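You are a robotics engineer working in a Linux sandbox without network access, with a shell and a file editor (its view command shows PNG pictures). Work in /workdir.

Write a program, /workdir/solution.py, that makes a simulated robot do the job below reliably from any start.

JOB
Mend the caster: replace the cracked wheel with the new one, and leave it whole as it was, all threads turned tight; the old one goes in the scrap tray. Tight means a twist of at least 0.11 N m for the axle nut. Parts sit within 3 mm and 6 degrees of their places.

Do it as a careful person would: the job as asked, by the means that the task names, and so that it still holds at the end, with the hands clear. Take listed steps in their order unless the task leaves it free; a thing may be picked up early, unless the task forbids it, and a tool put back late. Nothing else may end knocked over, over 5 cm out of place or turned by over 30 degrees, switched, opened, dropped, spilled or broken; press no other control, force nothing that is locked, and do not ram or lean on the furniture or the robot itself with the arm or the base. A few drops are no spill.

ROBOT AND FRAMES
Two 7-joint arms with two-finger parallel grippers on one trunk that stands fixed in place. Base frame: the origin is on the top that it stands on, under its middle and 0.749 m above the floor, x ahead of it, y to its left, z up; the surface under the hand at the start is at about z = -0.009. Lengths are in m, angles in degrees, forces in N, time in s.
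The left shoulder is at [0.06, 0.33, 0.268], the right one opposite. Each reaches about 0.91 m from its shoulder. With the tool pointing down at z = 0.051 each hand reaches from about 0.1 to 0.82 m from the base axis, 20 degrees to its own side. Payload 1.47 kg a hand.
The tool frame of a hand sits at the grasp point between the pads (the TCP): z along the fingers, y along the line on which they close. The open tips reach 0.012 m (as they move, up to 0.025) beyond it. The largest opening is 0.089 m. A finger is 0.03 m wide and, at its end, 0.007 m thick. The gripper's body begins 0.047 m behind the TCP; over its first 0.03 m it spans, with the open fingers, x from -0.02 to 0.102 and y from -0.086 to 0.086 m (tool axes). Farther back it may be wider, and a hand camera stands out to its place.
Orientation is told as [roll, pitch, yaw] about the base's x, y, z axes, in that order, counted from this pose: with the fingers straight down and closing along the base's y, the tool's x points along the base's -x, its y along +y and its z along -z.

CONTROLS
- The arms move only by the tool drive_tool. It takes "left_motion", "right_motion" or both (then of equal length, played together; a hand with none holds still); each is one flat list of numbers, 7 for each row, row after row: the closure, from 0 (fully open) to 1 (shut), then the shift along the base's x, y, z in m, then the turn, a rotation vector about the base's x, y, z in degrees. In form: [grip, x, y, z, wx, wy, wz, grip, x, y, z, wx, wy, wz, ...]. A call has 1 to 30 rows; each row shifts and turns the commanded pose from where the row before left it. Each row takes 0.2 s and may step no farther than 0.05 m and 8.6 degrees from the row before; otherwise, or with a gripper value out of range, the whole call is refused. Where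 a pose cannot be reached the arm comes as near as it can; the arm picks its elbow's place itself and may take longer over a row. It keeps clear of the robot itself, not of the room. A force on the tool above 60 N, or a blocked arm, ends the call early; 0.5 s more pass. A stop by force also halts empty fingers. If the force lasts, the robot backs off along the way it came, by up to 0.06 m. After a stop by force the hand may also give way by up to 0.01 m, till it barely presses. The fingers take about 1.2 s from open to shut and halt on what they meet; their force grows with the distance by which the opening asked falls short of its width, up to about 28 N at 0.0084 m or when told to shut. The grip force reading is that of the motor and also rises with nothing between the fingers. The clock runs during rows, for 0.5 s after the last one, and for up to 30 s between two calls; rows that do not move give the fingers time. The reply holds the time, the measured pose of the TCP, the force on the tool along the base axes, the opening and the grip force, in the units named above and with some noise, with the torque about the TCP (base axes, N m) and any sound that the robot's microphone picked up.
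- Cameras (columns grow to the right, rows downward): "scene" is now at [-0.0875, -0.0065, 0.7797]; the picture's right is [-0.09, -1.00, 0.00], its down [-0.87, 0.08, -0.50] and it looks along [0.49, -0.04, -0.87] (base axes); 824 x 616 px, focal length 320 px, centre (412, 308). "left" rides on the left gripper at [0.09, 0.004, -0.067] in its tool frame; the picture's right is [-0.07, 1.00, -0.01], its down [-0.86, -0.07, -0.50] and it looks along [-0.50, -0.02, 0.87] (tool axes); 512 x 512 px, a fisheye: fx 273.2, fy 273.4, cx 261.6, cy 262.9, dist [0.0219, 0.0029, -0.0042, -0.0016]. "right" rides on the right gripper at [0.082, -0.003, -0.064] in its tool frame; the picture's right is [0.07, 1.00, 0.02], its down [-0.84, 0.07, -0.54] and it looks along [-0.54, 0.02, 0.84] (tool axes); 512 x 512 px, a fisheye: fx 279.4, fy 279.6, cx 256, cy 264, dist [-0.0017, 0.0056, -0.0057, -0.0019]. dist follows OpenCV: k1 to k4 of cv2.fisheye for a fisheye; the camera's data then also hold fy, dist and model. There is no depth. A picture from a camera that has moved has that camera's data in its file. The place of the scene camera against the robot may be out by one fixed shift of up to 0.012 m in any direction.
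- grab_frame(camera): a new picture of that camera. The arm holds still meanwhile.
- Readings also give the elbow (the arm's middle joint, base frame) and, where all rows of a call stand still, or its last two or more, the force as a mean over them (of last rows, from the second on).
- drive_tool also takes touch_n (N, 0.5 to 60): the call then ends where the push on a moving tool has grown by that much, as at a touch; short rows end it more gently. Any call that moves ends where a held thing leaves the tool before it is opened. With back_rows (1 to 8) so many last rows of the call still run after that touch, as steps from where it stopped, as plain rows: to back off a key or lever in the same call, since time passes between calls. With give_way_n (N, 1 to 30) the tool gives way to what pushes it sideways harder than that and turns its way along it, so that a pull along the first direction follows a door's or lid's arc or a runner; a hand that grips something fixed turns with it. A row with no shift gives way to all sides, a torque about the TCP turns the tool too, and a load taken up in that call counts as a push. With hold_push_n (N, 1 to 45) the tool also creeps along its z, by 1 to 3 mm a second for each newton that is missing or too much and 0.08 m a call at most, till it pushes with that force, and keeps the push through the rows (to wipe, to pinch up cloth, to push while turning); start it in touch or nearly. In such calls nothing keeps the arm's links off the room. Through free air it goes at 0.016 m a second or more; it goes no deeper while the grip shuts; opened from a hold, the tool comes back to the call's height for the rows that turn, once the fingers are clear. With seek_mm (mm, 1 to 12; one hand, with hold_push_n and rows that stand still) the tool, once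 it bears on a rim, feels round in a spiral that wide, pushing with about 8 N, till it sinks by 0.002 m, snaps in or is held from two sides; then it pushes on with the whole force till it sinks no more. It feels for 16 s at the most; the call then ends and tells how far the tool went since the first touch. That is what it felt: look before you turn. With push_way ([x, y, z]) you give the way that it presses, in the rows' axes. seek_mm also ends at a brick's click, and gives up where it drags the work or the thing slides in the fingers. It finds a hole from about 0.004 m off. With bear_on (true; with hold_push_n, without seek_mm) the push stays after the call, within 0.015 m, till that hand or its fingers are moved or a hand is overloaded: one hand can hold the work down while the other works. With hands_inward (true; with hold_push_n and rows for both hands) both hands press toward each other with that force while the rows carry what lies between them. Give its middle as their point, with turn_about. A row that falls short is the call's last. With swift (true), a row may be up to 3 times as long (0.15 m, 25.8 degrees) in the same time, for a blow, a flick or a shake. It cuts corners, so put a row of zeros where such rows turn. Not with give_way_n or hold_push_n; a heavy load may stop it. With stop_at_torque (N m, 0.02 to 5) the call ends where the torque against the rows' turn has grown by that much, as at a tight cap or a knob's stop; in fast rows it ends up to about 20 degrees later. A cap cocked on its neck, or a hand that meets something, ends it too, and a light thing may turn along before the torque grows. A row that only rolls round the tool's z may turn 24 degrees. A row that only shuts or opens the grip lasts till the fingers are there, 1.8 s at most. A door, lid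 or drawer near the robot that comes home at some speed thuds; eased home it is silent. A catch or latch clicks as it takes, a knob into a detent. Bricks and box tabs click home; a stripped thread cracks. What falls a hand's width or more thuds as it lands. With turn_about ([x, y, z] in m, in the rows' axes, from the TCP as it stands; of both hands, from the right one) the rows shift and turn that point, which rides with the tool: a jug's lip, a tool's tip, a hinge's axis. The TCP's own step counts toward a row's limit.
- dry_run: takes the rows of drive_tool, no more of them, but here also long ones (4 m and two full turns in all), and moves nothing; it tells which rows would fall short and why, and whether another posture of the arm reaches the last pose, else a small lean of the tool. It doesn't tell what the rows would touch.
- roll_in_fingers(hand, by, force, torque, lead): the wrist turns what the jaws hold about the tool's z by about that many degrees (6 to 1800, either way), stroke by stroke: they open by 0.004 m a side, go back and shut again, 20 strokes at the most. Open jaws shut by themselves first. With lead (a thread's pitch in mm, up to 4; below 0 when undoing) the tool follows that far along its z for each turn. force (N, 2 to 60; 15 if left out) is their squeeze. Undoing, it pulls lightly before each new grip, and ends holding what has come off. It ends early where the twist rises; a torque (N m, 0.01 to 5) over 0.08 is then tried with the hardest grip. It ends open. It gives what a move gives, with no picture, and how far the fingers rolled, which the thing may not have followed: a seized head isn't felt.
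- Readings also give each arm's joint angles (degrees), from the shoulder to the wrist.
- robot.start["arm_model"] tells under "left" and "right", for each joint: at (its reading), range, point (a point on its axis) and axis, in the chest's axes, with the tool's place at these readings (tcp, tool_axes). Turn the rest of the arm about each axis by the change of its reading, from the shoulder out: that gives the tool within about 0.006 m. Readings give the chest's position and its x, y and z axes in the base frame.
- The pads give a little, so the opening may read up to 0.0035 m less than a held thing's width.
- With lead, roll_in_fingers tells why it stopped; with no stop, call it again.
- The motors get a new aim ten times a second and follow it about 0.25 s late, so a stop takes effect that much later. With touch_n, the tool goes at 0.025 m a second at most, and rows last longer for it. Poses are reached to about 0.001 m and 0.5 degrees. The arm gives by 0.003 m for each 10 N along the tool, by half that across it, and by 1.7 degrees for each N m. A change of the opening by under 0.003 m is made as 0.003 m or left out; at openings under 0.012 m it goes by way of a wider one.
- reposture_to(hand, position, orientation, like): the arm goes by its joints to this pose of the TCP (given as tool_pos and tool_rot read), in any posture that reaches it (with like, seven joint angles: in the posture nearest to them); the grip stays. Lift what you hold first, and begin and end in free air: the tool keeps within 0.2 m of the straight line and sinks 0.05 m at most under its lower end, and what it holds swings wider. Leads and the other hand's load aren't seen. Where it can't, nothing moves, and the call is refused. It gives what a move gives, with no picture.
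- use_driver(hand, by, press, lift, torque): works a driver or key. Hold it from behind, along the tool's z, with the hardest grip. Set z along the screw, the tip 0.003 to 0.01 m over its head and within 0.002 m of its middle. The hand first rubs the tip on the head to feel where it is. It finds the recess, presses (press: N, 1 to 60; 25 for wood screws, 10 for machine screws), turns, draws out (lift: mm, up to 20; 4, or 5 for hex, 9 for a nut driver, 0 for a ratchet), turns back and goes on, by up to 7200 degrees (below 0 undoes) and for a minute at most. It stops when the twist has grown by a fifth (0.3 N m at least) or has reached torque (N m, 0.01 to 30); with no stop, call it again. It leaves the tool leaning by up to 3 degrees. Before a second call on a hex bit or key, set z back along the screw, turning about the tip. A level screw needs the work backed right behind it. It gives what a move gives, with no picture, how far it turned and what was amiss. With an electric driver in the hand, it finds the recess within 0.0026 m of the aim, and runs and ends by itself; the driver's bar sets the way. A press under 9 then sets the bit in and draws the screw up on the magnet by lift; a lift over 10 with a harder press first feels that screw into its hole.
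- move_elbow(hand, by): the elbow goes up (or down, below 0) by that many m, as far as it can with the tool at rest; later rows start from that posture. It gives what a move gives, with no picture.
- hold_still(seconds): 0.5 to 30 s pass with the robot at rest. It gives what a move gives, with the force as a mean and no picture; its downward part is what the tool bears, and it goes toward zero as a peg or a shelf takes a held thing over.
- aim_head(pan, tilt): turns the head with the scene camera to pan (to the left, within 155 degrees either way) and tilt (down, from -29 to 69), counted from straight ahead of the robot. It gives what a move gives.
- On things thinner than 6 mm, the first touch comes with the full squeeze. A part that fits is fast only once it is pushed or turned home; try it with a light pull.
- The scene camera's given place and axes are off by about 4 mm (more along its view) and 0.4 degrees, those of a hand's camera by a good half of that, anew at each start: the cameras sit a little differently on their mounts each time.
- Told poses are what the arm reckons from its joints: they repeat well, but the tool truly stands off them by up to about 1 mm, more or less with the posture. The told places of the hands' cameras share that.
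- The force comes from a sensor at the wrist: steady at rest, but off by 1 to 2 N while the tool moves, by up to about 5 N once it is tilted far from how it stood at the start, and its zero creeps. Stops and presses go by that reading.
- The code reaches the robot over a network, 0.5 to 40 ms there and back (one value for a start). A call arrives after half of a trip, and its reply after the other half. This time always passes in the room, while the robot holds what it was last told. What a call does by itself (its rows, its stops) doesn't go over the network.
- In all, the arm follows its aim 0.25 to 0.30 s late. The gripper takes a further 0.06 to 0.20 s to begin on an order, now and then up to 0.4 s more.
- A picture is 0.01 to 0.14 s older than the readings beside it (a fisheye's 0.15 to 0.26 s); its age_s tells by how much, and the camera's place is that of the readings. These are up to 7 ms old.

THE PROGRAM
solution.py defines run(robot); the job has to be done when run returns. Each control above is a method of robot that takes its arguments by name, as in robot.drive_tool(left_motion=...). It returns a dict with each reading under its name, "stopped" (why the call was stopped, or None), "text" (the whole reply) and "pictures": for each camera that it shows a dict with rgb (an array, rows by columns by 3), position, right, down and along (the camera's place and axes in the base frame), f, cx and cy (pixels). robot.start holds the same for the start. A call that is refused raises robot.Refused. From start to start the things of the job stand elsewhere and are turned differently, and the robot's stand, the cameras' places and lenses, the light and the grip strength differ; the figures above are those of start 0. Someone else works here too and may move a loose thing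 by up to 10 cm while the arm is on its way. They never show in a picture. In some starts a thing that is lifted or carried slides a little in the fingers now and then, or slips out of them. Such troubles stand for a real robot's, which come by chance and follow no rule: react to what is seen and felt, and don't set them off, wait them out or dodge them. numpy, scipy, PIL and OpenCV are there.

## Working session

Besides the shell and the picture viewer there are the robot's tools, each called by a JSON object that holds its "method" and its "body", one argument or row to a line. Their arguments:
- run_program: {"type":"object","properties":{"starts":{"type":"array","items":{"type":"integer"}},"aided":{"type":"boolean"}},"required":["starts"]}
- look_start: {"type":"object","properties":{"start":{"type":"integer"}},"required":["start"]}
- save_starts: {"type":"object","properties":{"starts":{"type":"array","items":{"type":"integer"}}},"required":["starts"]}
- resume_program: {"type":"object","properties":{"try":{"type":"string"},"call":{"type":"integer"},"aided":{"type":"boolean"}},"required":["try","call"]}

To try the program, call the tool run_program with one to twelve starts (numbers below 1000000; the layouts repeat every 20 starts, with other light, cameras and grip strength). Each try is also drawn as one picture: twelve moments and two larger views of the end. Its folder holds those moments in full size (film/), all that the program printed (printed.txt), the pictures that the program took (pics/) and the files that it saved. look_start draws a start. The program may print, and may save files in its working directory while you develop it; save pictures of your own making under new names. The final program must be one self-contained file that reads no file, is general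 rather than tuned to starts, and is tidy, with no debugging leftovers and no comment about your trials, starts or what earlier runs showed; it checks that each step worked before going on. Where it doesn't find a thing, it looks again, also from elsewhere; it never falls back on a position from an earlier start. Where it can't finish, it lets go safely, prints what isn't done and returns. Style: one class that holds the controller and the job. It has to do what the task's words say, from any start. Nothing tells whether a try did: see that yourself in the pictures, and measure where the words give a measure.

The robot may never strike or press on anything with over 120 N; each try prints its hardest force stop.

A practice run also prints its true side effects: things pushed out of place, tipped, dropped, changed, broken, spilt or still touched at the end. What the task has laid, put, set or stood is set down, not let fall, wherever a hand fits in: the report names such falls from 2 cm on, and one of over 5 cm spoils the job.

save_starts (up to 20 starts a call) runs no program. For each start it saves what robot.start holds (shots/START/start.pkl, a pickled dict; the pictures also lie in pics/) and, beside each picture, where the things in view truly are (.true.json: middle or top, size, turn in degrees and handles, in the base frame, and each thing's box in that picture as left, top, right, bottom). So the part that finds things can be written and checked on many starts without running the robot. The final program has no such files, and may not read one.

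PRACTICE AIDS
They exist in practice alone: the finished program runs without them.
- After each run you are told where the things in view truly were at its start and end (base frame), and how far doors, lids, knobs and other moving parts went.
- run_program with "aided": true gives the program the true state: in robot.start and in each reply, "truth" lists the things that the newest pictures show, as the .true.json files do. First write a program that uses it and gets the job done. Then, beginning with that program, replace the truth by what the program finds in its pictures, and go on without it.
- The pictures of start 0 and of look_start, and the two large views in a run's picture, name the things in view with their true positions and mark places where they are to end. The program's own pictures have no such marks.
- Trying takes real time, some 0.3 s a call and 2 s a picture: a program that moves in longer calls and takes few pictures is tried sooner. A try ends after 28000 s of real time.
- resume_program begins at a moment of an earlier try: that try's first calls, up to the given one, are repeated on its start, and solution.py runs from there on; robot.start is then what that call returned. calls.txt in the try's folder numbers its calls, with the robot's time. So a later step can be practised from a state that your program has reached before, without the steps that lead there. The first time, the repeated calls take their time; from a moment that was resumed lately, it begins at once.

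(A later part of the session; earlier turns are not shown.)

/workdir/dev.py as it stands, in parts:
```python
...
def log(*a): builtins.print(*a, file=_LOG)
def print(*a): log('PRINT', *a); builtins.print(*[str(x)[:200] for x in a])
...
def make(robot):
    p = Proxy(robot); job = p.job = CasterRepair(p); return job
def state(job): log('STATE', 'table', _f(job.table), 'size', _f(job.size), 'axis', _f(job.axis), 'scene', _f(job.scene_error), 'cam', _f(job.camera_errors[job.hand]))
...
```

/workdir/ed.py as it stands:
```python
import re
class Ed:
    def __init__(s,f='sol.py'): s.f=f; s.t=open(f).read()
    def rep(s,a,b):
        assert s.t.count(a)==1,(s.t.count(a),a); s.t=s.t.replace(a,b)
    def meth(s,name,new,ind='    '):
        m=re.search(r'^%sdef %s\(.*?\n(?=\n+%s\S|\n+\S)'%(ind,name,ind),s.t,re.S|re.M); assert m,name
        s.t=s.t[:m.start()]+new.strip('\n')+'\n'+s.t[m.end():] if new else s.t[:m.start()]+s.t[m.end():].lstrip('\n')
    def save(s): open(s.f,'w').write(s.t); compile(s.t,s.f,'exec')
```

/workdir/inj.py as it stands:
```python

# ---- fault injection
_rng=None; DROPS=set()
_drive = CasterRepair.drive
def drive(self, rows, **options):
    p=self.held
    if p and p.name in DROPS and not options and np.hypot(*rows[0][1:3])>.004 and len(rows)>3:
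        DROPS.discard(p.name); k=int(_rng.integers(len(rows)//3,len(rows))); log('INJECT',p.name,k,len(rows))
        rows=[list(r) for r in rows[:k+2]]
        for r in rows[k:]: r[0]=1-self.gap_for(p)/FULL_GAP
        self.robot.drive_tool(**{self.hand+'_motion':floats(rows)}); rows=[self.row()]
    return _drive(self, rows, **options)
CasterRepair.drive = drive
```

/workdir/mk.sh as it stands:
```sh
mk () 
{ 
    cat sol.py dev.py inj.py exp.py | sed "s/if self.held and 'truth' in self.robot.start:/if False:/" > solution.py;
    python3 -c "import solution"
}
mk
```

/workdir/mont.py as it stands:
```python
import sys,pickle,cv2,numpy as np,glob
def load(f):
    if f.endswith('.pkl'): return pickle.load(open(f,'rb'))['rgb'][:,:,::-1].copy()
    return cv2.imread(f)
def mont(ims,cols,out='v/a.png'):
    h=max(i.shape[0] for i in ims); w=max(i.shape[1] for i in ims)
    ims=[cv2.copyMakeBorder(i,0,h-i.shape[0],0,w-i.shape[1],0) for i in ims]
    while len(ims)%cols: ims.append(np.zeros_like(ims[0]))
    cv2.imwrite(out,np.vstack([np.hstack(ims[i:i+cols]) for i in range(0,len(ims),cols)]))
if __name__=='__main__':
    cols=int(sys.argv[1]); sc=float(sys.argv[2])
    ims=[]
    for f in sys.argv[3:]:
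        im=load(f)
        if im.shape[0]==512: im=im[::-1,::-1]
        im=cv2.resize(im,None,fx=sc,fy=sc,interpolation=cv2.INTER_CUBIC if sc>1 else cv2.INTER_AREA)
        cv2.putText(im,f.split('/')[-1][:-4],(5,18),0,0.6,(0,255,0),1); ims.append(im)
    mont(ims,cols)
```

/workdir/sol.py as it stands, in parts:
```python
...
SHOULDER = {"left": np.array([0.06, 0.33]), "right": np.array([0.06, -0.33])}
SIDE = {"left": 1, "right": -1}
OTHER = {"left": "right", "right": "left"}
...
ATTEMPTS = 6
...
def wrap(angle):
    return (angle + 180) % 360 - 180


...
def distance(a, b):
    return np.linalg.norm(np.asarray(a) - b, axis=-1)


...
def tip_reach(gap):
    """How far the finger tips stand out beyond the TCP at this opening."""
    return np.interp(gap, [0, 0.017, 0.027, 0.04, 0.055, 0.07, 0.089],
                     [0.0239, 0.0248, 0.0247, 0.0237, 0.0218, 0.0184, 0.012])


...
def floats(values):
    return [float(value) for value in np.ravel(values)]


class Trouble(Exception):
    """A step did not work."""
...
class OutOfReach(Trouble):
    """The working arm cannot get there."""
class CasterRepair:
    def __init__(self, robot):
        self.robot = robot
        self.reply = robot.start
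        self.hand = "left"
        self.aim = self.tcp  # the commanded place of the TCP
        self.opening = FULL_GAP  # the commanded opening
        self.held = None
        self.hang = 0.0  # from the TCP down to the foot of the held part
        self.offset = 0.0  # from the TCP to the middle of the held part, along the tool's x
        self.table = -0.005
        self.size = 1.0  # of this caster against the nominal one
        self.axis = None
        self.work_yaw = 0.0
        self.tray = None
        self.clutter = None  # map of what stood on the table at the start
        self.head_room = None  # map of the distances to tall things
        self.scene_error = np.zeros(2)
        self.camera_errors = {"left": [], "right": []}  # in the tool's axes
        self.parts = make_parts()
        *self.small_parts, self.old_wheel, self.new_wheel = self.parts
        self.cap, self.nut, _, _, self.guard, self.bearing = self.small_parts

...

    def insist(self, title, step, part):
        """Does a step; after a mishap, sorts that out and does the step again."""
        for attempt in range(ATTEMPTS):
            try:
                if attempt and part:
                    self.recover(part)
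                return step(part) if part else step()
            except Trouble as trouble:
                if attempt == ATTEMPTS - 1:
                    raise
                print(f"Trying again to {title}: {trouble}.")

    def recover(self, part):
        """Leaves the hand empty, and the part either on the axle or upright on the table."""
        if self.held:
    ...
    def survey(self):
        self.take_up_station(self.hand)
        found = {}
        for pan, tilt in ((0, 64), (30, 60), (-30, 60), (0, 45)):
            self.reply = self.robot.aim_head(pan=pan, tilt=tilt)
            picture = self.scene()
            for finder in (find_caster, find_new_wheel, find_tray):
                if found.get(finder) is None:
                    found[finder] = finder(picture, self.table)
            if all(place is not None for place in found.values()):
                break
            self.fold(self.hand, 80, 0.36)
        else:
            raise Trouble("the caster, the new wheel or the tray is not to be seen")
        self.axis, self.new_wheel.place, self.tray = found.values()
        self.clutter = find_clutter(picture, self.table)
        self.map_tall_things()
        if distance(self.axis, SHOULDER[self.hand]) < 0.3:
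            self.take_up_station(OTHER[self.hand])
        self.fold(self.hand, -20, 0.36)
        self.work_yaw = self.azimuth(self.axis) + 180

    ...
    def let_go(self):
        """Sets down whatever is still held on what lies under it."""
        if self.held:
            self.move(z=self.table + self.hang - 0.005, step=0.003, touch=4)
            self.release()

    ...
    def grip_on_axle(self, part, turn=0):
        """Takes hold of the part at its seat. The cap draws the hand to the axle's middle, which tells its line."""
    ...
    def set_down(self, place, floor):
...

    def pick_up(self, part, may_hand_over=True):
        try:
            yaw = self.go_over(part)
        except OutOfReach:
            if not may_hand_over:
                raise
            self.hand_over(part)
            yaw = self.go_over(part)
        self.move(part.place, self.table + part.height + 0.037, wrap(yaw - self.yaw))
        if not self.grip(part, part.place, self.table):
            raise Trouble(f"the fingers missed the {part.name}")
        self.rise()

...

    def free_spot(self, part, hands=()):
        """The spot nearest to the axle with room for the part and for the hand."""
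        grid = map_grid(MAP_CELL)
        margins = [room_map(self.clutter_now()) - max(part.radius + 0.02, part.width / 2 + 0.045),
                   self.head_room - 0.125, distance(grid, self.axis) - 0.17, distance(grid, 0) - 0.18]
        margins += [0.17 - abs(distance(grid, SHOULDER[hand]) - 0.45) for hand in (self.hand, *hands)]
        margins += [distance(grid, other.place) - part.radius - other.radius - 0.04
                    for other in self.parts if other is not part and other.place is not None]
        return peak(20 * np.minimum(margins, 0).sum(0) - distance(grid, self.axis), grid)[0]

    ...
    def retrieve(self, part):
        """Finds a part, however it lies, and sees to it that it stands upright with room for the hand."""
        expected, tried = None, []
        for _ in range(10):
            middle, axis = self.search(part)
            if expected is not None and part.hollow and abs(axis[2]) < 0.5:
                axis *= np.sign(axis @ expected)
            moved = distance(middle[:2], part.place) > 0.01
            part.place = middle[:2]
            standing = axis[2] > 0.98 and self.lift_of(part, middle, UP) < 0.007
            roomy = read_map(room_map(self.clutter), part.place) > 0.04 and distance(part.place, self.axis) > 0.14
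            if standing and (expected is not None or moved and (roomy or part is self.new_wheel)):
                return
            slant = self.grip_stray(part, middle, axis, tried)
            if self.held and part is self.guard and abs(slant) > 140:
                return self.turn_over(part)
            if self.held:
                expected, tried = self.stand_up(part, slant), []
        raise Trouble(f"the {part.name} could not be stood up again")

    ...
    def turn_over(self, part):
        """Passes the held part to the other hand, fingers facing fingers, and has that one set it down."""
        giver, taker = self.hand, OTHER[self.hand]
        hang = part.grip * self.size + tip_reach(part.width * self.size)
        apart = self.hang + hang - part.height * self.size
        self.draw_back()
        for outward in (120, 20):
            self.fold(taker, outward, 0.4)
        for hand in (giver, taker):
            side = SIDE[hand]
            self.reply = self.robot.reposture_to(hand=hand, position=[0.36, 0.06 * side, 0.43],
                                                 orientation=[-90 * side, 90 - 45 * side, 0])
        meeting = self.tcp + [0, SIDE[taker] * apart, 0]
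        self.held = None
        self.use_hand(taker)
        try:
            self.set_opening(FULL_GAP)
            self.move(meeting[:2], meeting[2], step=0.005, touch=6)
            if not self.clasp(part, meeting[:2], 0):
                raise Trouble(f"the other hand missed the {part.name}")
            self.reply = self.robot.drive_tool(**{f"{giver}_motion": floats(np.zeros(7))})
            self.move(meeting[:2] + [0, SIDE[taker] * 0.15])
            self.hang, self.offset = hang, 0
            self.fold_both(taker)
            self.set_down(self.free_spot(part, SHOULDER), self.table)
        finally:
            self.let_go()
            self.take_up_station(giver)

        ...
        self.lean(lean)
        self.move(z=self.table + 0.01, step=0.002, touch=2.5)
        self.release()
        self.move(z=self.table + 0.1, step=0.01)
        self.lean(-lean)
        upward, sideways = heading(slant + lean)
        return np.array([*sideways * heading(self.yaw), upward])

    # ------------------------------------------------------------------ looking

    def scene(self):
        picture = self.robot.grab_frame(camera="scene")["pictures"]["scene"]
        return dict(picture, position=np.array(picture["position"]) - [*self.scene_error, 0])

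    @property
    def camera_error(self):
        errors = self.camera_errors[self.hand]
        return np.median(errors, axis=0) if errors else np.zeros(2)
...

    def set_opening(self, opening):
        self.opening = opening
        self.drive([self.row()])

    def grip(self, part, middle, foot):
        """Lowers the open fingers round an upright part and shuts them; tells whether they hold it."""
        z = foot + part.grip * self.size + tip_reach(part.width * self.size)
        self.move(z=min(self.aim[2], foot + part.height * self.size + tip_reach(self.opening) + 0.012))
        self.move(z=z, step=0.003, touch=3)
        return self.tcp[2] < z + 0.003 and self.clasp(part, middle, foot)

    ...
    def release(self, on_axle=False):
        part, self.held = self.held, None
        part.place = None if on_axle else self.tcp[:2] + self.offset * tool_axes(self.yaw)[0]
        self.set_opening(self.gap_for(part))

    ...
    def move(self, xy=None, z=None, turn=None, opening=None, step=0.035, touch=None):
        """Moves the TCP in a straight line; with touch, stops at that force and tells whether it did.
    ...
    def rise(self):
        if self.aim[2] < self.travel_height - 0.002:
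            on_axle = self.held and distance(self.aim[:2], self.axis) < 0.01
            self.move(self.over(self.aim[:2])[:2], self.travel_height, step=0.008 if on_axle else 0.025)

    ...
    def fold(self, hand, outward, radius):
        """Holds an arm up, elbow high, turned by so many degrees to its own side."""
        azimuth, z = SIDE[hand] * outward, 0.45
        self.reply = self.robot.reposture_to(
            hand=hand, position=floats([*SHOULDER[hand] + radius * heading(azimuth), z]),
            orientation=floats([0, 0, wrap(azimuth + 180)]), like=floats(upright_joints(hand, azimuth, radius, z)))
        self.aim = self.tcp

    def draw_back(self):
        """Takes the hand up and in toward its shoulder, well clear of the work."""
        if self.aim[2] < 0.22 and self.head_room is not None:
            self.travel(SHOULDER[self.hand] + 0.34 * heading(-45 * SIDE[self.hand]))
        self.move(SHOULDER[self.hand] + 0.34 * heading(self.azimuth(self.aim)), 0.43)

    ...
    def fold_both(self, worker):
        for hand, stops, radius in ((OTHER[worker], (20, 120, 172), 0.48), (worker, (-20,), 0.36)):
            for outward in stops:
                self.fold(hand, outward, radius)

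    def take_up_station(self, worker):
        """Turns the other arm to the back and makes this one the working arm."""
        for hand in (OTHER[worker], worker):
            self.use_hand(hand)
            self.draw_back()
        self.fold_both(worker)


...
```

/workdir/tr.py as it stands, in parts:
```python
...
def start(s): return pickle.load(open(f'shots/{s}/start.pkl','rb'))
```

```bash
cd /workdir && cat > /tmp/e.py <<'EOF'
from ed import *
e=Ed()
e.meth('turn_over','')
e.meth('hand_over','')
e.rep('''    # ------------------------------------------------------------------ looking
''','''    # ------------------------------------------------------------------ help from the other arm

    def turn_over(self, part):
        """Passes the held part to the other hand, fingers facing fingers, and has that one set it down."""
        giver, taker = self.hand, OTHER[self.hand]
        self.draw_back()
        for outward in (120, 20):
            self.fold(taker, outward, 0.4)
        for hand in (giver, taker):
            self.reply = self.robot.reposture_to(hand=hand, position=[0.36, 0.06 * SIDE[hand], 0.43],
                                                 orientation=[-90 * SIDE[hand], 90 - 45 * SIDE[hand], 0])
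        apart = self.hang + self.usual_hang(part) - part.height * self.size
        way = self.tcp + [0, SIDE[taker] * apart, 0] - self.reply[f"{taker}_tool_pos"]
        self.shift_other_hand(0, way)
        self.shift_other_hand(1, np.zeros(3))
        if abs(self.reply[f"{taker}_finger_gap"] - self.gap) < 0.003:
            self.hand, self.hang = taker, self.usual_hang(part)
        self.shift_other_hand(0, np.array([0, -0.15 * SIDE[self.hand], 0]))
        self.fold(OTHER[self.hand], 20, 0.4)
        self.fold_both()
        self.pass_back(part, giver)

    def shift_other_hand(self, closure, way):
        count = int(np.ceil(np.linalg.norm(way) / 0.006))
        rows = [[closure, 0, 0, 0, 0, 0, 0]] + [[closure, *way / count, 0, 0, 0] for _ in range(count)]
        self.reply = self.robot.drive_tool(**{f"{OTHER[self.hand]}_motion": floats(rows)})

    def pass_back(self, part, worker):
        """Puts a part where both arms reach it, and leaves the job to the given one."""
        try:
            self.insist(f"bring the {part.name} within reach", self.bring_within_reach, part)
        finally:
            self.let_go()
            self.take_up_station(worker)

    def bring_within_reach(self, part):
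        if not self.held:
            self.pick_up(part)
        self.set_down(self.free_spot(part, OTHER[self.hand]), self.table)

    # ------------------------------------------------------------------ looking
''')
e.meth('use_hand','')
e.meth('fold_both','''    def fold_both(self):
        """Turns the other arm to the back and holds the working arm ready."""
        for outward in (120, 172):
            self.fold(OTHER[self.hand], outward, 0.48)
        self.fold(self.hand, -20, 0.36)
''')
e.meth('take_up_station','''    def take_up_station(self, hand):
        """Makes this arm the working arm."""
        for self.hand in (OTHER[hand], hand):
            self.aim, self.opening = self.tcp, self.gap
            self.draw_back()
        self.fold_both()
''')
e.meth('insist','''    def insist(self, title, step, part):
        """Does a step; after a mishap, sorts that out and does the step again."""
        mishap = None
        for _ in range(ATTEMPTS):
            try:
                if mishap:
                    print(f"Trying again to {title}: {mishap}.")
                if mishap and part:
                    self.recover(part, mishap)
                return step(part) if part else step()
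            except Trouble as trouble:
                mishap = trouble
        raise mishap
''')
e.meth('recover','''    def recover(self, part, mishap):
        """Leaves the hand empty, and the part either on the axle or upright on the table and within reach."""
        too_far = isinstance(mishap, OutOfReach) and not self.held and self.hand == self.worker
        if self.held:
            self.set_down(self.free_spot(part), self.table)
        if part.place is None:
            return
        if too_far:
            self.take_up_station(OTHER[self.worker])
            self.pass_back(part, self.worker)
        elif distance(part.place, self.axis) < 0.08 and self.grip_on_axle(part):
            self.release(on_axle=True)
        else:
            self.retrieve(part)
''')
e.meth('pick_up','''    def pick_up(self, part):
        yaw = self.go_over(part)
        self.move(part.place, self.table + part.height + 0.037, wrap(yaw - self.yaw))
        if not self.grip(part, part.place, self.table):
            raise Trouble(f"the fingers missed the {part.name}")
        self.rise()
''')
e.rep('''        self.hand = "left"
''','''        self.worker = "left"  # the arm that does the job
        self.hand = self.worker  # the arm in use
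''')
e.rep('''            self.take_up_station(OTHER[self.hand])
        self.fold(self.hand, -20, 0.36)
''','''            self.worker = OTHER[self.worker]
            self.take_up_station(self.worker)
        self.fold(self.hand, -20, 0.36)
''')
e.rep('''    def free_spot(self, part, hands=()):
        """The spot nearest to the axle with room for the part and for the hand."""
''','''    def free_spot(self, part, *more_hands):
        """The spot within reach and nearest to the axle that has room for the part and for the hand."""
''')
e.rep('''        margins += [0.17 - abs(distance(grid, SHOULDER[hand]) - 0.45) for hand in (self.hand, *hands)]
''','''        margins += [np.interp(distance(grid, SHOULDER[hand]), [0, 0.28, 0.62, 0.69, 1], [-0.28, 0, 0, -0.015, -1])
                    for hand in (self.hand, *more_hands)]
''')
e.rep('''    def set_opening(self, opening):
''','''    def usual_hang(self, part):
        return part.grip * self.size + tip_reach(part.width * self.size)

    def set_opening(self, opening):
''')
e.rep("z = foot + part.grip * self.size + tip_reach(part.width * self.size)","z = foot + self.usual_hang(part)")
e.save()
EOF
PYTHONPATH=. python3 /tmp/e.py
cat > exp.py <<'EOF'

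def run(robot):
    global _rng
    j=make(robot); _rng=np.random.default_rng(int(abs(robot.start['left_tool_pos'][0])*1e4))
    _to=j.take_off; _fit=j.fit; seen=set(); _go=j.go_over
    def take_off(p):
        if p.name in ('cap','guard') and ('o',p.name) not in seen: seen.add(('o',p.name)); DROPS.add(p.name)
        return _to(p)
    def fit(p):
        if p.name in ('cap','guard') and ('f',p.name) not in seen: seen.add(('f',p.name)); DROPS.add(p.name)
        return _fit(p)
    def go_over(p):
        if p is j.new_wheel and 'w' not in seen: seen.add('w'); raise OutOfReach('test')
        return _go(p)
    j.take_off=take_off; j.fit=fit; j.go_over=go_over
    try: j.run()
    except Exception: print(traceback.format_exc()[-200:]); log(traceback.format_exc())
    state(j)
EOF
bash mk.sh
```

```text
(no output)
```

{"method": "run_program", "body": {
  "starts": [110,111,112,113,114,115],
  "aided": true
}}

```text
start 110: the program ran to its end; ended at 2447 s after 1579 calls; force stops 0; side effects: none; picture: runs/029_start110/film.png
truly, at the start (base frame, m): new wheel middle [0.163, -0.093, 0.005], turned 121.0 degrees; thread guard middle [0.278, -0.026, 0.066], turned -93.0 degrees; thick washer middle [0.278, -0.026, 0.082], turned -93.0 degrees; axle nut middle [0.278, -0.026, 0.09], turned -93.0 degrees; axle cap middle [0.278, -0.026, 0.104], turned -93.0 degrees; cracked wheel middle [0.278, -0.026, 0.044], turned -93.0 degrees; scrap top [0.315, 0.183, -0.005], turned -101.0 degrees; caster leaflet middle [0.468, -0.296, 0.119], turned -101.0 degrees; scrap tray middle [0.315, 0.183, 0.009], turned -101.0 degrees; duct tape middle [0.612, 0.119, 0.014], turned -124.0 degrees; washer rest middle [0.237, -0.385, -0.002], turned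 -86.0 degrees
truly, at the end (base frame, m): new wheel middle [0.163, -0.093, 0.005], turned 121.0 degrees; thread guard middle [0.278, -0.026, 0.066], turned -93.0 degrees; axle spacer middle [0.278, -0.026, 0.075], turned -93.0 degrees; thick washer middle [0.278, -0.026, 0.082], turned -93.0 degrees; axle nut middle [0.278, -0.026, 0.09], turned -93.0 degrees; axle cap middle [0.262, -0.209, 0.0], turned 134.0 degrees; cracked wheel middle [0.278, -0.026, 0.044], turned -93.0 degrees; scrap top [0.315, 0.183, -0.005], turned -101.0 degrees; scrap tray middle [0.315, 0.183, 0.009], turned -101.0 degrees
Trying again to take off the cap: the cap slipped out of the fingers.
Trying again to take off the cap: the cap could not be stood up again.
Trying again to take off the cap: the cap could not be stood up again.
Trying again to take off the cap: the cap could not be stood up again.
Trying again to take off the cap: the cap could not be stood up again.
Stopped, because the cap slipped out of the fingers. Not done: take off the cap; take off the nut; take off the washer; take off the spacer; take off the guard; take off the bearing; lay the cracked w

start 111: the program ran to its end; ended at 1067 s after 660 calls; force stops 0; side effects: none; picture: runs/029_start111/film.png
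truly, at the start (base frame, m): new wheel middle [0.291, -0.126, 0.013], turned -83.0 degrees; thread guard middle [0.245, 0.031, 0.072], turned -85.0 degrees; thick washer middle [0.245, 0.031, 0.088], turned -85.0 degrees; axle nut middle [0.245, 0.031, 0.096], turned -85.0 degrees; axle cap middle [0.245, 0.031, 0.111], turned -85.0 degrees; cracked wheel middle [0.245, 0.031, 0.051], turned -85.0 degrees; scrap top [0.244, 0.234, 0.002], turned -86.0 degrees; caster leaflet middle [0.483, -0.181, 0.124], turned -87.0 degrees; scrap tray middle [0.244, 0.234, 0.016], turned -86.0 degrees; duct tape middle [0.543, 0.203, 0.024], turned -29.0 degrees; rubber mallet middle [0.545, 0.559, 0.027], turned -81.0 degrees
truly, at the end (base frame, m): new wheel middle [0.291, -0.126, 0.013], turned -83.0 degrees; wheel bearing middle [0.245, 0.031, 0.067], turned -84.0 degrees; thread guard middle [0.237, 0.111, 0.004], turned 91.0 degrees; axle spacer middle [0.114, -0.132, 0.002], turned -55.0 degrees; thick washer middle [0.41, 0.324, 0.0], turned -101.0 degrees; axle nut middle [0.264, -0.241, 0.003], turned 113.0 degrees; axle cap middle [0.173, -0.123, 0.006], turned 65.0 degrees; cracked wheel middle [0.245, 0.03, 0.051], turned -85.0 degrees; scrap top [0.253, 0.231, 0.002], turned -86.0 degrees; scrap tray middle [0.253, 0.231, 0.016], turned -86.0 degrees
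Trying again to take off the cap: the cap slipped out of the fingers.
Trying again to take off the guard: the guard slipped out of the fingers.
Trying again to take off the guard: the guard could not be stood up again.
Stopped, because it found no way there; nothing moved. Not done: take off the guard; take off the bearing; lay the cracked wheel in the scrap tray; fit the new wheel; fit the bearing; fit the guard; f

start 112: the program ran to its end; ended at 4053 s after 3998 calls; force stops 0; side effects: cw cap on the floor; picture: runs/029_start112/film.png
truly, at the start (base frame, m): 
truly, at the end (base frame, m): new wheel middle [0.209, -0.223, 0.009], turned 61.0 degrees; thread guard middle [0.287, -0.032, 0.071], turned -84.0 degrees; axle spacer middle [0.287, -0.032, 0.081], turned -85.0 degrees; thick washer middle [0.287, -0.032, 0.087], turned -85.0 degrees; axle nut middle [0.286, -0.032, 0.095], turned -85.0 degrees; cracked wheel middle [0.287, -0.032, 0.048], turned -85.0 degrees; scrap top [0.298, 0.191, -0.003], turned -84.0 degrees; scrap tray middle [0.298, 0.191, 0.01], turned -84.0 degrees
Trying again to take off the cap: the cap slipped out of the fingers.
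Trying again to take off the cap: a move was cut short (hand out of reach).
Trying again to take off the cap: the left arm does not reach [0.19 0.27].
Trying again to bring the cap within reach: the cap does not stand where it was.
Trying again to bring the cap within reach: the cap could not be stood up again.
Trying again to bring the cap within reach: the right arm does not reach [-0.17  0.  ].
Trying again to bring the cap within reach: the cap could not be stood up again.
Trying again to bring the cap within reach: the cap could not be stood up again.
Trying again to take off the cap: the cap could not be stood up again.
Trying again to take off the cap: the left arm does not reach [ 0.55 -0.46].
Trying again to bring the cap within reach: the cap does not stand where it was.
Trying again to bring the cap within reach: the cap is nowhere to be seen.
Trying again to bring the cap within reach: the cap is nowhere to be seen.
Trying again to bring the cap within reach: the cap is nowhere to be seen.
Trying again to bring the cap within reach: the cap is nowhere to be seen.
Stopped, because the cap is nowhere to be seen. Not done: take off the cap; take off the nut; take off the washer; take off the spacer; take off the guard; take off the bearing; lay the cracked wheel

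start 113: the program ran to its end; ended at 2715 s after 1782 calls; force stops 0; side effects: none; picture: runs/029_start113/film.png
truly, at the start (base frame, m): new wheel middle [0.25, -0.356, 0.008], turned -143.0 degrees; thread guard middle [0.232, -0.17, 0.07], turned -90.0 degrees; axle spacer middle [0.232, -0.17, 0.081], turned -90.0 degrees; thick washer middle [0.232, -0.17, 0.087], turned -90.0 degrees; axle nut middle [0.232, -0.17, 0.095], turned -90.0 degrees; axle cap middle [0.232, -0.17, 0.111], turned -90.0 degrees; cracked wheel middle [0.232, -0.17, 0.048], turned -90.0 degrees; scrap top [0.25, 0.06, -0.004], turned -93.0 degrees; caster leaflet middle [0.482, -0.402, 0.127], turned -88.0 degrees; washer rest middle [0.194, -0.552, 0.0], turned -146.0 degrees; duct tape middle [0.557, -0.019, 0.016], turned -40.0 degrees; scrap tray middle [0.25, 0.06, 0.01], turned -93.0 degrees; rubber mallet middle [0.541, 0.261, 0.02], turned -109.0 degrees
truly, at the end (base frame, m): new wheel middle [0.25, -0.356, 0.008], turned -143.0 degrees; thread guard middle [0.232, -0.17, 0.07], turned -90.0 degrees; thick washer middle [0.232, -0.17, 0.087], turned -90.0 degrees; axle nut middle [0.232, -0.17, 0.095], turned -90.0 degrees; axle cap middle [0.426, -0.085, 0.0], turned 52.0 degrees; cracked wheel middle [0.232, -0.17, 0.048], turned -90.0 degrees; scrap top [0.25, 0.06, -0.004], turned -93.0 degrees; scrap tray middle [0.25, 0.06, 0.01], turned -93.0 degrees
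Trying again to take off the cap: the cap slipped out of the fingers.
Trying again to take off the cap: the cap could not be stood up again.
Trying again to take off the cap: the cap could not be stood up again.
Trying again to take off the cap: the cap could not be stood up again.
Trying again to take off the cap: the cap could not be stood up again.
Stopped, because the cap could not be stood up again. Not done: take off the cap; take off the nut; take off the washer; take off the spacer; take off the guard; take off the bearing; lay the cracked

start 114: the program ran to its end; ended at 3994 s after 3233 calls; force stops 0; side effects: none; picture: runs/029_start114/film.png
truly, at the start (base frame, m): new wheel middle [0.28, -0.157, 0.006], turned 173.0 degrees; thread guard middle [0.302, -0.02, 0.07], turned -87.0 degrees; thick washer middle [0.302, -0.02, 0.087], turned -87.0 degrees; axle nut middle [0.302, -0.02, 0.095], turned -87.0 degrees; axle cap middle [0.302, -0.02, 0.11], turned -87.0 degrees; cracked wheel middle [0.302, -0.02, 0.047], turned -87.0 degrees; scrap top [0.318, 0.207, -0.005], turned -86.0 degrees; scrap tray middle [0.318, 0.207, 0.009], turned -86.0 degrees; caster leaflet middle [0.579, -0.172, 0.131], turned -94.0 degrees; duct tape middle [0.601, 0.199, 0.013], turned -42.0 degrees; washer rest middle [0.352, -0.36, -0.001], turned -70.0 degrees
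truly, at the end (base frame, m): new wheel middle [0.302, -0.02, 0.047], turned 173.0 degrees; thread guard middle [0.302, -0.019, 0.07], turned -142.0 degrees; thick washer middle [0.302, -0.019, 0.087], turned -132.0 degrees; axle nut middle [0.302, -0.02, 0.095], turned 17.0 degrees; axle cap middle [0.269, -0.034, 0.061], turned -64.0 degrees; cracked wheel middle [0.322, 0.211, 0.011], turned -87.0 degrees; scrap top [0.321, 0.207, -0.005], turned -86.0 degrees; scrap tray middle [0.321, 0.207, 0.009], turned -86.0 degrees
Trying again to take off the cap: the cap slipped out of the fingers.
Trying again to take off the guard: the guard slipped out of the fingers.
Trying again to fit the new wheel: test.
Trying again to fit the bearing: the fingers missed the bearing.
Trying again to fit the guard: the guard slipped out of the fingers.
Trying again to fit the cap: the cap slipped out of the fingers.
Trying again to fit the cap: the left arm does not reach [ 0.49 -0.3 ].
Trying again to bring the cap within reach: the cap does not stand where it was.
Trying again to bring the cap within reach: the cap is nowhere to be seen.
Trying again to bring the cap within reach: the cap is nowhere to be seen.
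Trying again to bring the cap within reach: the cap is nowhere to be seen.
Trying again to bring the cap within reach: the cap is nowhere to be seen.
Trying again to fit the cap: the cap is nowhere to be seen.
Trying again to fit the cap: the cap could not be stood up again.
Stopped, because 405.0 is not a number from -400 to 400. Not done: fit the cap.

start 115: the program ran to its end; ended at 3239 s after 2786 calls; force stops 0; side effects: none; picture: runs/029_start115/film.png
truly, at the start (base frame, m): new wheel middle [0.214, -0.35, 0.009], turned -155.0 degrees; thread guard middle [0.242, -0.185, 0.07], turned -90.0 degrees; thick washer middle [0.242, -0.185, 0.087], turned -90.0 degrees; axle nut middle [0.242, -0.185, 0.095], turned -90.0 degrees; axle cap middle [0.242, -0.185, 0.11], turned -90.0 degrees; cracked wheel middle [0.242, -0.185, 0.048], turned -90.0 degrees; scrap top [0.262, 0.028, -0.003], turned -94.0 degrees; caster leaflet middle [0.511, -0.369, 0.131], turned -81.0 degrees; washer rest middle [0.272, -0.567, 0.001], turned -55.0 degrees; scrap tray middle [0.262, 0.028, 0.011], turned -94.0 degrees
truly, at the end (base frame, m): wheel bearing middle [0.242, -0.184, 0.032], turned -89.0 degrees; new wheel middle [0.214, -0.35, 0.009], turned -155.0 degrees; wheel bearing middle [0.338, 0.284, 0.001], turned -90.0 degrees; thread guard middle [0.391, 0.203, -0.001], turned 50.0 degrees; axle spacer middle [0.306, 0.192, -0.002], turned -113.0 degrees; thick washer middle [0.455, 0.116, -0.004], turned -90.0 degrees; axle nut middle [0.447, 0.042, -0.001], turned 60.0 degrees; axle cap middle [0.443, -0.025, 0.001], turned -177.0 degrees; cracked wheel middle [0.261, 0.031, 0.013], turned -90.0 degrees; scrap top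 [0.262, 0.028, -0.003], turned -94.0 degrees; scrap tray middle [0.262, 0.028, 0.011], turned -94.0 degrees
Trying again to take off the cap: the cap slipped out of the fingers.
Trying again to take off the cap: the cap slipped out of the fingers.
Trying again to take off the guard: the guard slipped out of the fingers.
Trying again to fit the new wheel: test.
Trying again to bring the new wheel within reach: the right arm does not reach [ 0.22 -0.35].
Trying again to bring the new wheel within reach: the new wheel is nowhere to be seen.
Trying again to bring the new wheel within reach: the new wheel is nowhere to be seen.
Trying again to bring the new wheel within reach: the new wheel is nowhere to be seen.
Trying again to bring the new wheel within reach: the new wheel is nowhere to be seen.
Trying again to fit the new wheel: the new wheel is nowhere to be seen.
Trying again to fit the new wheel: the new wheel is nowhere to be seen.
Trying again to fit the new wheel: the new wheel is nowhere to be seen.
Trying again to fit the new wheel: the new wheel is nowhere to be seen.
Stopped, because the new wheel is nowhere to be seen. Not done: fit the new wheel; fit the bearing; fit the guard; fit the spacer; fit the washer; fit the nut; fit the cap.
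```

```bash
cd /workdir && cat rs.py | head -30; for s in 110 113; do echo == $s; python3 rs.py 029_start$s cap | head -26 | cut -c1-170; done
```

```text
import sys,re
# compact story of rescues: rs.py dir part [maxlines]
d,part=sys.argv[1:3]; on=False; out=[]
for l in open(f'runs/{d}/log.txt'):
    l=l.strip().replace(', ',',')
    if l.startswith('INJECT '+part) or (len(sys.argv)>4 and sys.argv[4] in l): on=True
    if not on: continue
    m=re.match(r'#(\d+)',l)
    if m: n=m.group(1)
    if l.startswith('T ') and part in l: out.append('T'+re.search(r'\[.*?\]',l).group(0)+'t'+re.search(r'tilt (\w+)',l).group(1))
    elif l.startswith('< search'): 
        v=[float(x) for x in re.findall(r'-?[\d.]+(?:e-?\d+)?',l)]; out.append('\n#%s S[%.3f,%.3f,%.3f|%.2f,%.2f,%.2f]'%(n,*v))
    elif l.startswith('< grip_stray'): out.append('g%.0f'%float(l.split()[-1]))
    elif l.startswith('> stand_up'): out.append('UP')
    elif l.startswith('> straighten'): out.append('STR')
    elif 'TOUCH' in l: out.append('tz'+re.search(r't [\d.]+ \[.*?,.*?,(.*?)\] \[.*?,(.*?),',l).expand(r'\1/\2'))
    elif 'stopped' in l: out.append(l[l.index('hand)')+6:][:40] if 'hand)' in l else l[-50:])
    elif l.startswith('RESULT'): out.append(l); break
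print(d,part,'\n'.join(' '.join(out).split('\n')[:int(sys.argv[3]) if len(sys.argv)>3 else 6]))
== 110
029_start110 cap T[0.227,-0.131,-0.002]t180 
#62 S[0.228,-0.129,-0.002|0.01,-0.01,-1.00] tz0.0448/-0.2 g-180 
#85 S[0.228,-0.130,-0.002|-0.02,-0.00,-1.00] tz0.0447/0.1 g-179 
#108 S[0.227,-0.129,-0.001|-0.01,0.03,-1.00] tz0.0447/0.1 g-179 
#131 S[0.228,-0.129,-0.002|0.02,-0.00,-1.00] g-179 UP T[0.228,-0.13,0.143]t180 tz0.0173/59.9 T[0.273,-0.203,-0.002]t180 
#166 S[0.272,-0.203,-0.001|-0.00,-0.03,-1.00] g179 UP T[0.273,-0.203,0.142]t180 tz0.0177/59.9 T[0.273,-0.203,-0.002]t180 
== 113
029_start113 cap T[0.39,-0.07,0.002]t88 
#62 S[0.389,-0.070,0.002|-0.52,0.86,-0.02] g-91 UP T[0.39,-0.069,0.146]t88 tz0.0167/59.7 T[0.427,-0.06,0.0]t180 
#97 S[0.425,-0.061,0.001|0.03,-0.00,-1.00] g179 T[0.498,-0.081,0.0]t180 
#122 S[0.496,-0.081,0.001|0.03,-0.02,-1.00] g-180 UP T[0.495,-0.079,0.146]t180 tz0.0168/59.8 T[0.427,-0.078,0.0]t180 
#157 S[0.425,-0.079,0.000|0.02,0.01,-1.00] g180 UP T[0.426,-0.078,0.145]t180 tz0.0199/59.8 T[0.425,-0.079,0.0]t180 
#192 S[0.423,-0.080,0.001|0.03,0.01,-1.00] g179 UP T[0.424,-0.079,0.147]t180 tz0.019/60.0 T[0.426,-0.076,0.0]t180 
```

```bash
cd /workdir && awk '/Trying again to fit the new wheel: the new wheel is nowhere/{p=1} p' runs/029_start115/log.txt | grep -v "^      T" | sed 's/ F \[.*\] g/ g/' | head -40 | cut -c1-200; tail -12 runs/029_start114/log.txt | cut -c1-250; tail -12 runs/029_start111/log.txt | cut -c1-250;  python3 rs.py 029_start111 guard 14| cut -c1-170
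```

```text
PRINT Trying again to fit the new wheel: the new wheel is nowhere to be seen.
> recover (new wheel,the new wheel is nowhere to be seen)
> retrieve (new wheel)
> search (new wheel)
    #1828 drive  t 2147.9 [0.2625, -0.2517, 0.1663] [0.1, -0.1, 100.2] g 0.0889  
    #1829 hold_  t 2148.9 [0.2624, -0.2517, 0.1661] [0.1, -0.1, 100.2] g 0.0889  
    #1830 pic 363 left
    #1832 drive  t 2150.8 [0.2325, -0.1683, 0.1654] [0.2, -0.1, 100.2] g 0.0889  
    #1833 hold_  t 2151.8 [0.2326, -0.1683, 0.1653] [0.1, -0.1, 100.2] g 0.0889  
    #1834 pic 364 left
> find_pose (new wheel,(pic,pic),[0.2184, -0.3539],0.1400)
    #1836 drive  t 2156.4 [0.2626, -0.2521, 0.1652] [0.1, -0.1, 100.3] g 0.0889  
    #1837 hold_  t 2157.4 [0.2624, -0.2522, 0.1652] [0.1, -0.1, 100.2] g 0.0889  
    #1838 pic 365 left
    #1840 drive  t 2158.6 [0.2326, -0.166, 0.1649] [0.1, 0.0, 100.2] g 0.0889  
    #1841 hold_  t 2159.6 [0.233, -0.1673, 0.1655] [0.2, -0.1, 100.2] g 0.0889  
    #1842 pic 366 left
> find_pose (new wheel,(pic,pic),[0.382, -0.4],0.1400)
    #1844 drive  t 2166.2 [0.1782, -0.1561, 0.1651] [0.0, -0.2, -20.0] g 0.0889  
    #1845 hold_  t 2167.2 [0.1783, -0.156, 0.1651] [0.0, -0.1, -19.9] g 0.0889  
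    #1846 pic 367 left
    #1848 drive  t 2168.5 [0.157, -0.068, 0.1652] [-0.1, -0.2, -19.8] g 0.0889  
    #1849 hold_  t 2169.5 [0.157, -0.0684, 0.1653] [0.0, -0.1, -19.8] g 0.0889  
    #1850 pic 368 left
> find_pose (new wheel,(pic,pic),[0.146, -0.2],0.1400)
< find_pose ([0.2141, -0.3446, 0.0104],[0.0051, 0.021, 0.9998])
    #1852 drive  t 2175.8 [0.2629, -0.2517, 0.1655] [0.1, -0.1, 100.2] g 0.0889  
    #1853 hold_  t 2176.8 [0.2621, -0.2514, 0.1655] [0.0, -0.1, 100.1] g 0.0889  
    #1854 pic 369 left
    #1856 drive  t 2178.7 [0.2321, -0.1669, 0.1652] [0.1, -0.1, 100.1] g 0.0889  
    #1857 hold_  t 2179.7 [0.2323, -0.1669, 0.1652] [0.1, -0.1, 100.1] g 0.0889  
    #1858 pic 370 left
> find_pose (new wheel,(pic,pic),[0.2141, -0.3446],0.0200)
    #1860 drive  t 2185.4 [0.2633, -0.2168, 0.1655] [0.0, -0.1, -49.9] g 0.0889  
    #1861 hold_  t 2186.4 [0.2632, -0.2167, 0.1656] [0.0, -0.1, -49.8] g 0.0889  
    #1862 pic 371 left
    #1864 drive  t 2187.6 [0.2318, -0.1322, 0.1651] [-0.1, -0.3, -49.8] g 0.0889  
    #1865 hold_  t 2188.6 [0.2319, -0.133, 0.1655] [-0.1, -0.1, -49.8] g 0.0889  
    #1866 pic 372 left
> find_pose (new wheel,(pic,pic),[0.318, -0.216],0.1400)
    #3222 drive  t 3978.2 [0.1861, 0.0686, 0.1638] [0.1, -0.3, -2.8] F [-0.8, -0.4, -0.1] M [0.08, -0.12, -0.01] g 0.0883  
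    #3223 hold_  t 3979.2 [0.1865, 0.0684, 0.164] [0.1, -0.2, -2.8] F [-0.9, -0.7, -0.2] M [0.11, -0.14, -0.01] g 0.0883  
    #3224 pic 662 left
    #3226 drive  t 3980.4 [0.1473, 0.15, 0.1639] [-0.2, -0.2, -2.8] F [-0.3, -1.2, 0.0] M [0.19, -0.04, -0.01] g 0.0883  
    #3227 hold_  t 3981.4 [0.1475, 0.1498, 0.1642] [0.0, 0.0, -2.8] F [-0.3, -1.3, -0.1] M [0.2, -0.05, -0.01] g 0.0883  
    #3228 pic 663 left
> find_pose (cap,(pic,pic),[0.042, 0.24],0.1400)
PRINT Stopped, because 405.0 is not a number from -400 to 400. Not done: fit the cap.
    #3231 drive  t 3989.4 [0.2825, 0.096, 0.1637] [-0.3, 0.0, -124.6] F [-0.1, -1.0, 0.1] M [0.15, -0.03, -0.01] g 0.0883  
    #3232 drive  t 3990.8 [0.3004, 0.0882, 0.1637] [0.1, 0.3, -92.8] F [-0.7, -0.7, 0.1] M [0.12, -0.11, -0.02] g 0.0883  
    #3233 drive  t 3993.8 [0.3001, 0.0877, 0.4304] [0.1, 0.3, -93.0] F [-0.6, -1.1, 0.3] M [0.17, -0.09, -0.02] g 0.0883  
STATE table -0.0088 size 1.0282 axis [0.3019, -0.0198] scene [0.0081, 0.0038] cam ([0.0036, -0.0009],[0.0048, -0.0008],[0.006, -0.0012],[0.0052, -0.0006],[0.0057, -0.0007],[0.0052, -0.0015])
    #649 repos  t 1031.8 [0.2998, 0.0902, 0.4295] [0.0, 0.1, -149.8] F [0.1, 0.0, -0.6] M [0.0, 0.02, 0.0] g 0.0516  
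    #650 repos  t 1035.4 [0.2998, 0.0902, 0.4295] [0.0, 0.1, -149.8] F [0.2, 0.3, -0.5] M [-0.03, 0.03, 0.01] g 0.0516  
PRINT Stopped, because it found no way there; nothing moved. Not done: take off the guard; take off the bearing; lay the cracked wheel in the scrap tray; fit the new wheel; fit the bearing; fit the guard; fit the spacer; fit the washer; fit the nut; 
    #652 drive {'touch_n': 4} t 1042.0 [0.3005, 0.0901, 0.3396] [0.0, 0.1, -149.8] F [-0.2, 0.3, -0.4] M [-0.05, -0.02, 0.01] g 0.0516  
    #653 drive {'touch_n': 4} t 1048.7 [0.3002, 0.0898, 0.2494] [0.0, 0.1, -149.8] F [0.3, 0.3, -0.5] M [-0.04, 0.05, 0.02] g 0.0516  
    #654 drive {'touch_n': 4} t 1055.2 [0.3002, 0.0899, 0.1592] [0.0, 0.1, -149.8] F [0.0, 0.0, -0.4] M [0.01, 0.02, 0.01] g 0.0516  
    #655 drive {'touch_n': 4} t 1060.9 [0.3006, 0.0897, 0.0903] [0.0, 0.1, -149.8] F [0.1, 0.2, 0.4] M [-0.04, 0.03, 0.01] g 0.0516 stopped in row 25 (left hand): TOUCH 
    #656 drive  t 1062.1 [0.3006, 0.0898, 0.0904] [0.0, 0.1, -149.8] F [0.1, 0.2, -0.5] M [-0.03, 0.03, 0.01] g 0.0676  
    #657 drive  t 1063.5 [0.3005, 0.09, 0.1708] [0.1, 0.1, -149.8] F [0.2, 0.1, -0.7] M [-0.02, 0.05, 0.01] g 0.068  
    #659 drive  t 1064.3 [0.3003, 0.0895, 0.1703] [0.0, 0.1, -149.8] F [0.0, -0.3, -0.7] M [0.02, 0.0, 0.01] g 0.068  
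    #660 drive  t 1066.5 [0.3008, 0.0895, 0.4297] [0.1, 0.1, -149.8] F [0.2, 0.4, -0.6] M [-0.04, 0.03, 0.02] g 0.0676  
STATE table -0.0015 size 0.9653 axis [0.2451, 0.0304] scene [0.001, 0.0016] cam ([0.0004, 0.0031],[-0.0018, 0.0037],[-0.0006, 0.0032],[-0.0006, 0.0032])
029_start111 guard T[0.312,0.268,0.026]t53 
#378 S[0.312,0.268,0.026|-0.79,-0.06,0.61] tz0.0529/0.3 g-52 
#403 S[0.312,0.268,0.025|0.78,0.05,-0.62] tz0.0528/0.0 g-129 T[0.307,0.267,0.024]t42 
#428 S[0.306,0.266,0.023|0.67,0.03,-0.74] tz0.0527/0.1 g-155 T[0.299,0.255,0.008]t180 
#453 S[0.298,0.255,0.012|-0.17,0.28,-0.94] tz0.0527/0.1 g166 
#476 S[0.299,0.255,0.011|-0.01,0.26,-0.97] tz0.0532/0.2 g-169 
#499 S[0.301,0.254,0.013|-0.06,-0.35,-0.94] tz0.0531/0.0 g160 
#522 S[0.300,0.253,0.012|-0.09,-0.32,-0.94] tz0.0532/0.1 g170 
#545 S[0.300,0.252,0.009|-0.07,-0.16,-0.98] tz0.0527/0.1 g170 
#568 S[0.301,0.253,0.012|-0.12,-0.28,-0.95] tz0.053/0.1 g163 
#591 S[0.300,0.252,0.009|-0.09,-0.16,-0.98] tz0.0527/0.1 g170 
#614 S[0.301,0.252,0.008|-0.02,-0.14,-0.99] tz0.0528/0.0 g172 
#637 S[0.300,0.253,0.013|-0.14,-0.33,-0.93] g163 tz0.0903/0.1
```

```bash
cd /workdir && ls runs/029_start115/pics | sed -n '1,3p;720,730p' | tr '\n' ' '; grep -n "#49[0-9] pic" runs/029_start111/log.txt; awk '/#453 /{p=1} /#640 /{p=0} p' runs/029_start111/log.txt | grep TOUCH | cut -c1-130; grep -E "T (scrap|thread)" runs/029_start111/log.txt | tail
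```

```text
000_left.json 000_left.png 000_right.json 2352_left.png 2356_left.json 2356_left.png 235_scene.json 235_scene.png 2360_left.json 2360_left.png 2364_left.json 2364_left.png 2368_left.json 2368_left.png 651:    #491 pic 71 left
656:    #495 pic 72 left
659:    #499 pic 73 left
    #458 drive {'touch_n': 3} t 812.2 [0.2981, 0.2535, 0.0527] [-0.1, 0.1, 75.1] F [-1.0, 0.5, 0.8] M [-0.05, -0.08, 0.02] g 0.068
    #481 drive {'touch_n': 3} t 839.8 [0.2985, 0.2551, 0.0532] [-0.1, 0.2, -135.1] F [0.0, 0.1, 0.4] M [-0.03, -0.05, 0.0] g 0.068
    #504 drive {'touch_n': 3} t 865.1 [0.2998, 0.2536, 0.0531] [0.0, 0.0, -90.1] F [0.0, 0.6, 0.3] M [-0.08, 0.02, -0.01] g 0.068 
    #527 drive {'touch_n': 3} t 891.2 [0.3002, 0.2533, 0.0532] [-0.2, 0.1, -44.9] F [-0.1, 0.6, 0.6] M [-0.06, -0.06, 0.0] g 0.068
    #550 drive {'touch_n': 3} t 917.6 [0.3002, 0.2512, 0.0527] [-0.1, 0.1, -104.6] F [-0.6, 0.6, 1.5] M [-0.1, -0.02, 0.02] g 0.06
    #573 drive {'touch_n': 3} t 942.7 [0.3, 0.2528, 0.053] [0.2, 0.1, -104.7] F [-0.1, 1.1, 1.1] M [-0.07, 0.0, 0.02] g 0.068 stop
    #596 drive {'touch_n': 3} t 967.8 [0.2992, 0.2518, 0.0527] [0.2, 0.1, -104.6] F [-0.6, 0.5, 1.5] M [-0.08, -0.03, 0.02] g 0.06
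    #619 drive {'touch_n': 3} t 992.9 [0.2999, 0.2519, 0.0528] [0.1, 0.0, -105.2] F [-0.5, 0.7, 0.8] M [-0.03, -0.02, 0.02] g 0.06
      T scrap [0.244, 0.234, 0.002] yaw -86.0 tilt None None
      T scrap tray [0.244, 0.234, 0.016] yaw -86.0 tilt 0 [-0.002, 0.034]
      T thread guard [0.245, 0.031, 0.152] yaw -84.0 tilt 1 [0.146, 0.158]
      T thread guard [0.312, 0.268, 0.026] yaw -68.0 tilt 53 [-0.005, 0.058]
      T thread guard [0.307, 0.267, 0.024] yaw -59.0 tilt 42 [-0.005, 0.052]
      T scrap [0.245, 0.233, 0.002] yaw -86.0 tilt None None
      T scrap tray [0.245, 0.233, 0.016] yaw -86.0 tilt 0 [-0.002, 0.034]
      T thread guard [0.299, 0.255, 0.008] yaw -56.0 tilt 180 [0.002, 0.013]
      T scrap [0.252, 0.231, 0.002] yaw -86.0 tilt None None
      T scrap tray [0.252, 0.231, 0.016] yaw -86.0 tilt 0 [-0.002, 0.034]
```

```bash
cd /workdir && python3 mont.py 3 0.8 runs/029_start111/pics/495_left.png runs/029_start111/pics/499_left.png runs/029_start115/pics/1830_left.png runs/029_start115/pics/1834_left.png runs/029_start115/pics/1846_left.png $(ls runs/029_start114/pics/*_left.png | sort -t/ -k4 -n | awk -F/ '{n=$4+0; if(n>'$(grep -A12 "INJECT cap" runs/029_start114/log.txt | grep -oE "#[0-9]+" | tail -1 | tr -d '#')') print}' | head -1)
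```

```text
[ WARN:0@0.025] global loadsave.cpp:275 findDecoder imread_('runs/029_start111/pics/499_left.png'): can't open/read file: check file path/integrity
Traceback (most recent call last):
  File "/workdir/mont.py", line 15, in <module>
    if im.shape[0]==512: im=im[::-1,::-1]
       ^^^^^^^^
AttributeError: 'NoneType' object has no attribute 'shape'
```

View /workdir/v/a.png

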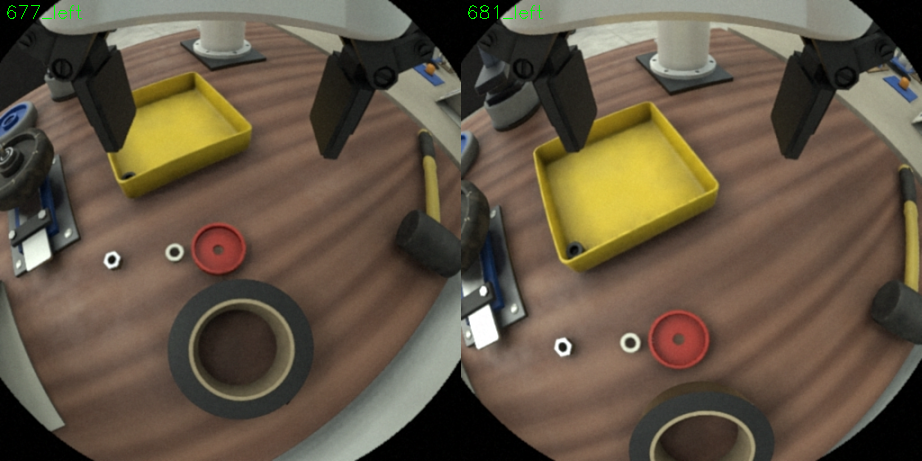

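```bash
cd /workdir && cat > pn.py <<'EOF'
import sys,glob,os
# pn.py dir picno... -> files of the n-th grabbed pictures
d=sys.argv[1]; fs=sorted((f for f in glob.glob(f'runs/{d}/pics/*.png') if not os.path.basename(f).startswith('000')),key=lambda f:int(os.path.basename(f).split('_')[0]))
for n in sys.argv[2:]: print(min(fs,key=lambda f:abs(int(os.path.basename(f).split('_')[0])-int(n))))
EOF
ls runs/029_start111/pics/*.png | wc -l; grep -c " pic " runs/029_start111/log.txt; python3 pn.py 029_start111 495 499; python3 pn.py 029_start115 1830 1834 1846;  grep -A14 "INJECT cap" runs/029_start114/log.txt | tail -14 | cut -c1-150
```

```text
100
97
runs/029_start111/pics/495_left.png
runs/029_start111/pics/495_left.png
runs/029_start115/pics/1832_right.png
runs/029_start115/pics/1832_right.png
runs/029_start115/pics/1844_right.png
    #701 drive  t 1375.1 [0.3023, -0.02, 0.1632] [0.2, -0.1, 125.7] F [-0.1, 0.2, -1.2] M [-0.04, 0.01, -0.01] g 0.0353  ['heard: thud']
    #702 drive  t 1376.5 [0.3022, -0.02, 0.1631] [0.2, -0.1, 125.7] F [0.0, 0.3, -1.2] M [-0.06, 0.01, -0.01] g 0.0  
    #703 drive  t 1377.9 [0.3022, -0.02, 0.1631] [0.2, -0.1, 125.7] F [-0.2, 0.3, -1.1] M [-0.06, -0.01, -0.01] g 0.036  
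PRINT Trying again to fit the cap: the cap slipped out of the fingers.
> recover (cap,the cap slipped out of the fingers)
    #705 drive  t 1378.7 [0.3022, -0.02, 0.1631] [0.2, -0.1, 125.7] F [0.0, 0.3, -1.3] M [-0.06, 0.02, -0.01] g 0.036  
> grip (cap,[0.3019, -0.0198],0.1027)
    #706 drive  t 1379.5 [0.3022, -0.02, 0.1547] [0.2, -0.1, 125.7] F [0.1, 0.1, -1.2] M [-0.01, 0.05, 0.0] g 0.036  
    #707 drive {'touch_n': 3} t 1381.9 [0.3022, -0.0198, 0.1295] [0.2, -0.2, 125.7] F [0.6, 0.3, -0.8] M [-0.05, 0.11, 0.0] g 0.036  
    #708 drive  t 1383.3 [0.302, -0.0199, 0.1294] [0.2, -0.1, 125.7] F [-0.1, -0.1, -1.0] M [-0.1, 0.17, 0.04] g 0.0096  
    #709 drive  t 1384.6 [0.302, -0.0199, 0.1294] [0.2, -0.2, 125.7] F [0.6, 0.1, -1.2] M [-0.02, 0.11, 0.0] g 0.036  
< grip False
> retrieve (cap)
> search (cap)
```

```bash
cd /workdir && sed -i 's/^for n in sys.argv\[2:\]:.*/for n in sys.argv[2:]: print(fs[int(n)-1])/' pn.py && n=$(grep -A24 "INJECT cap" runs/029_start114/log.txt | grep -oE "pic [0-9]+" | tail -1 | cut -d' ' -f2); python3 mont.py 3 0.8 $(python3 pn.py 029_start111 72 73) $(python3 pn.py 029_start115 363 364 367) $(python3 pn.py 029_start114 $n)
```

```text
(no output)
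```

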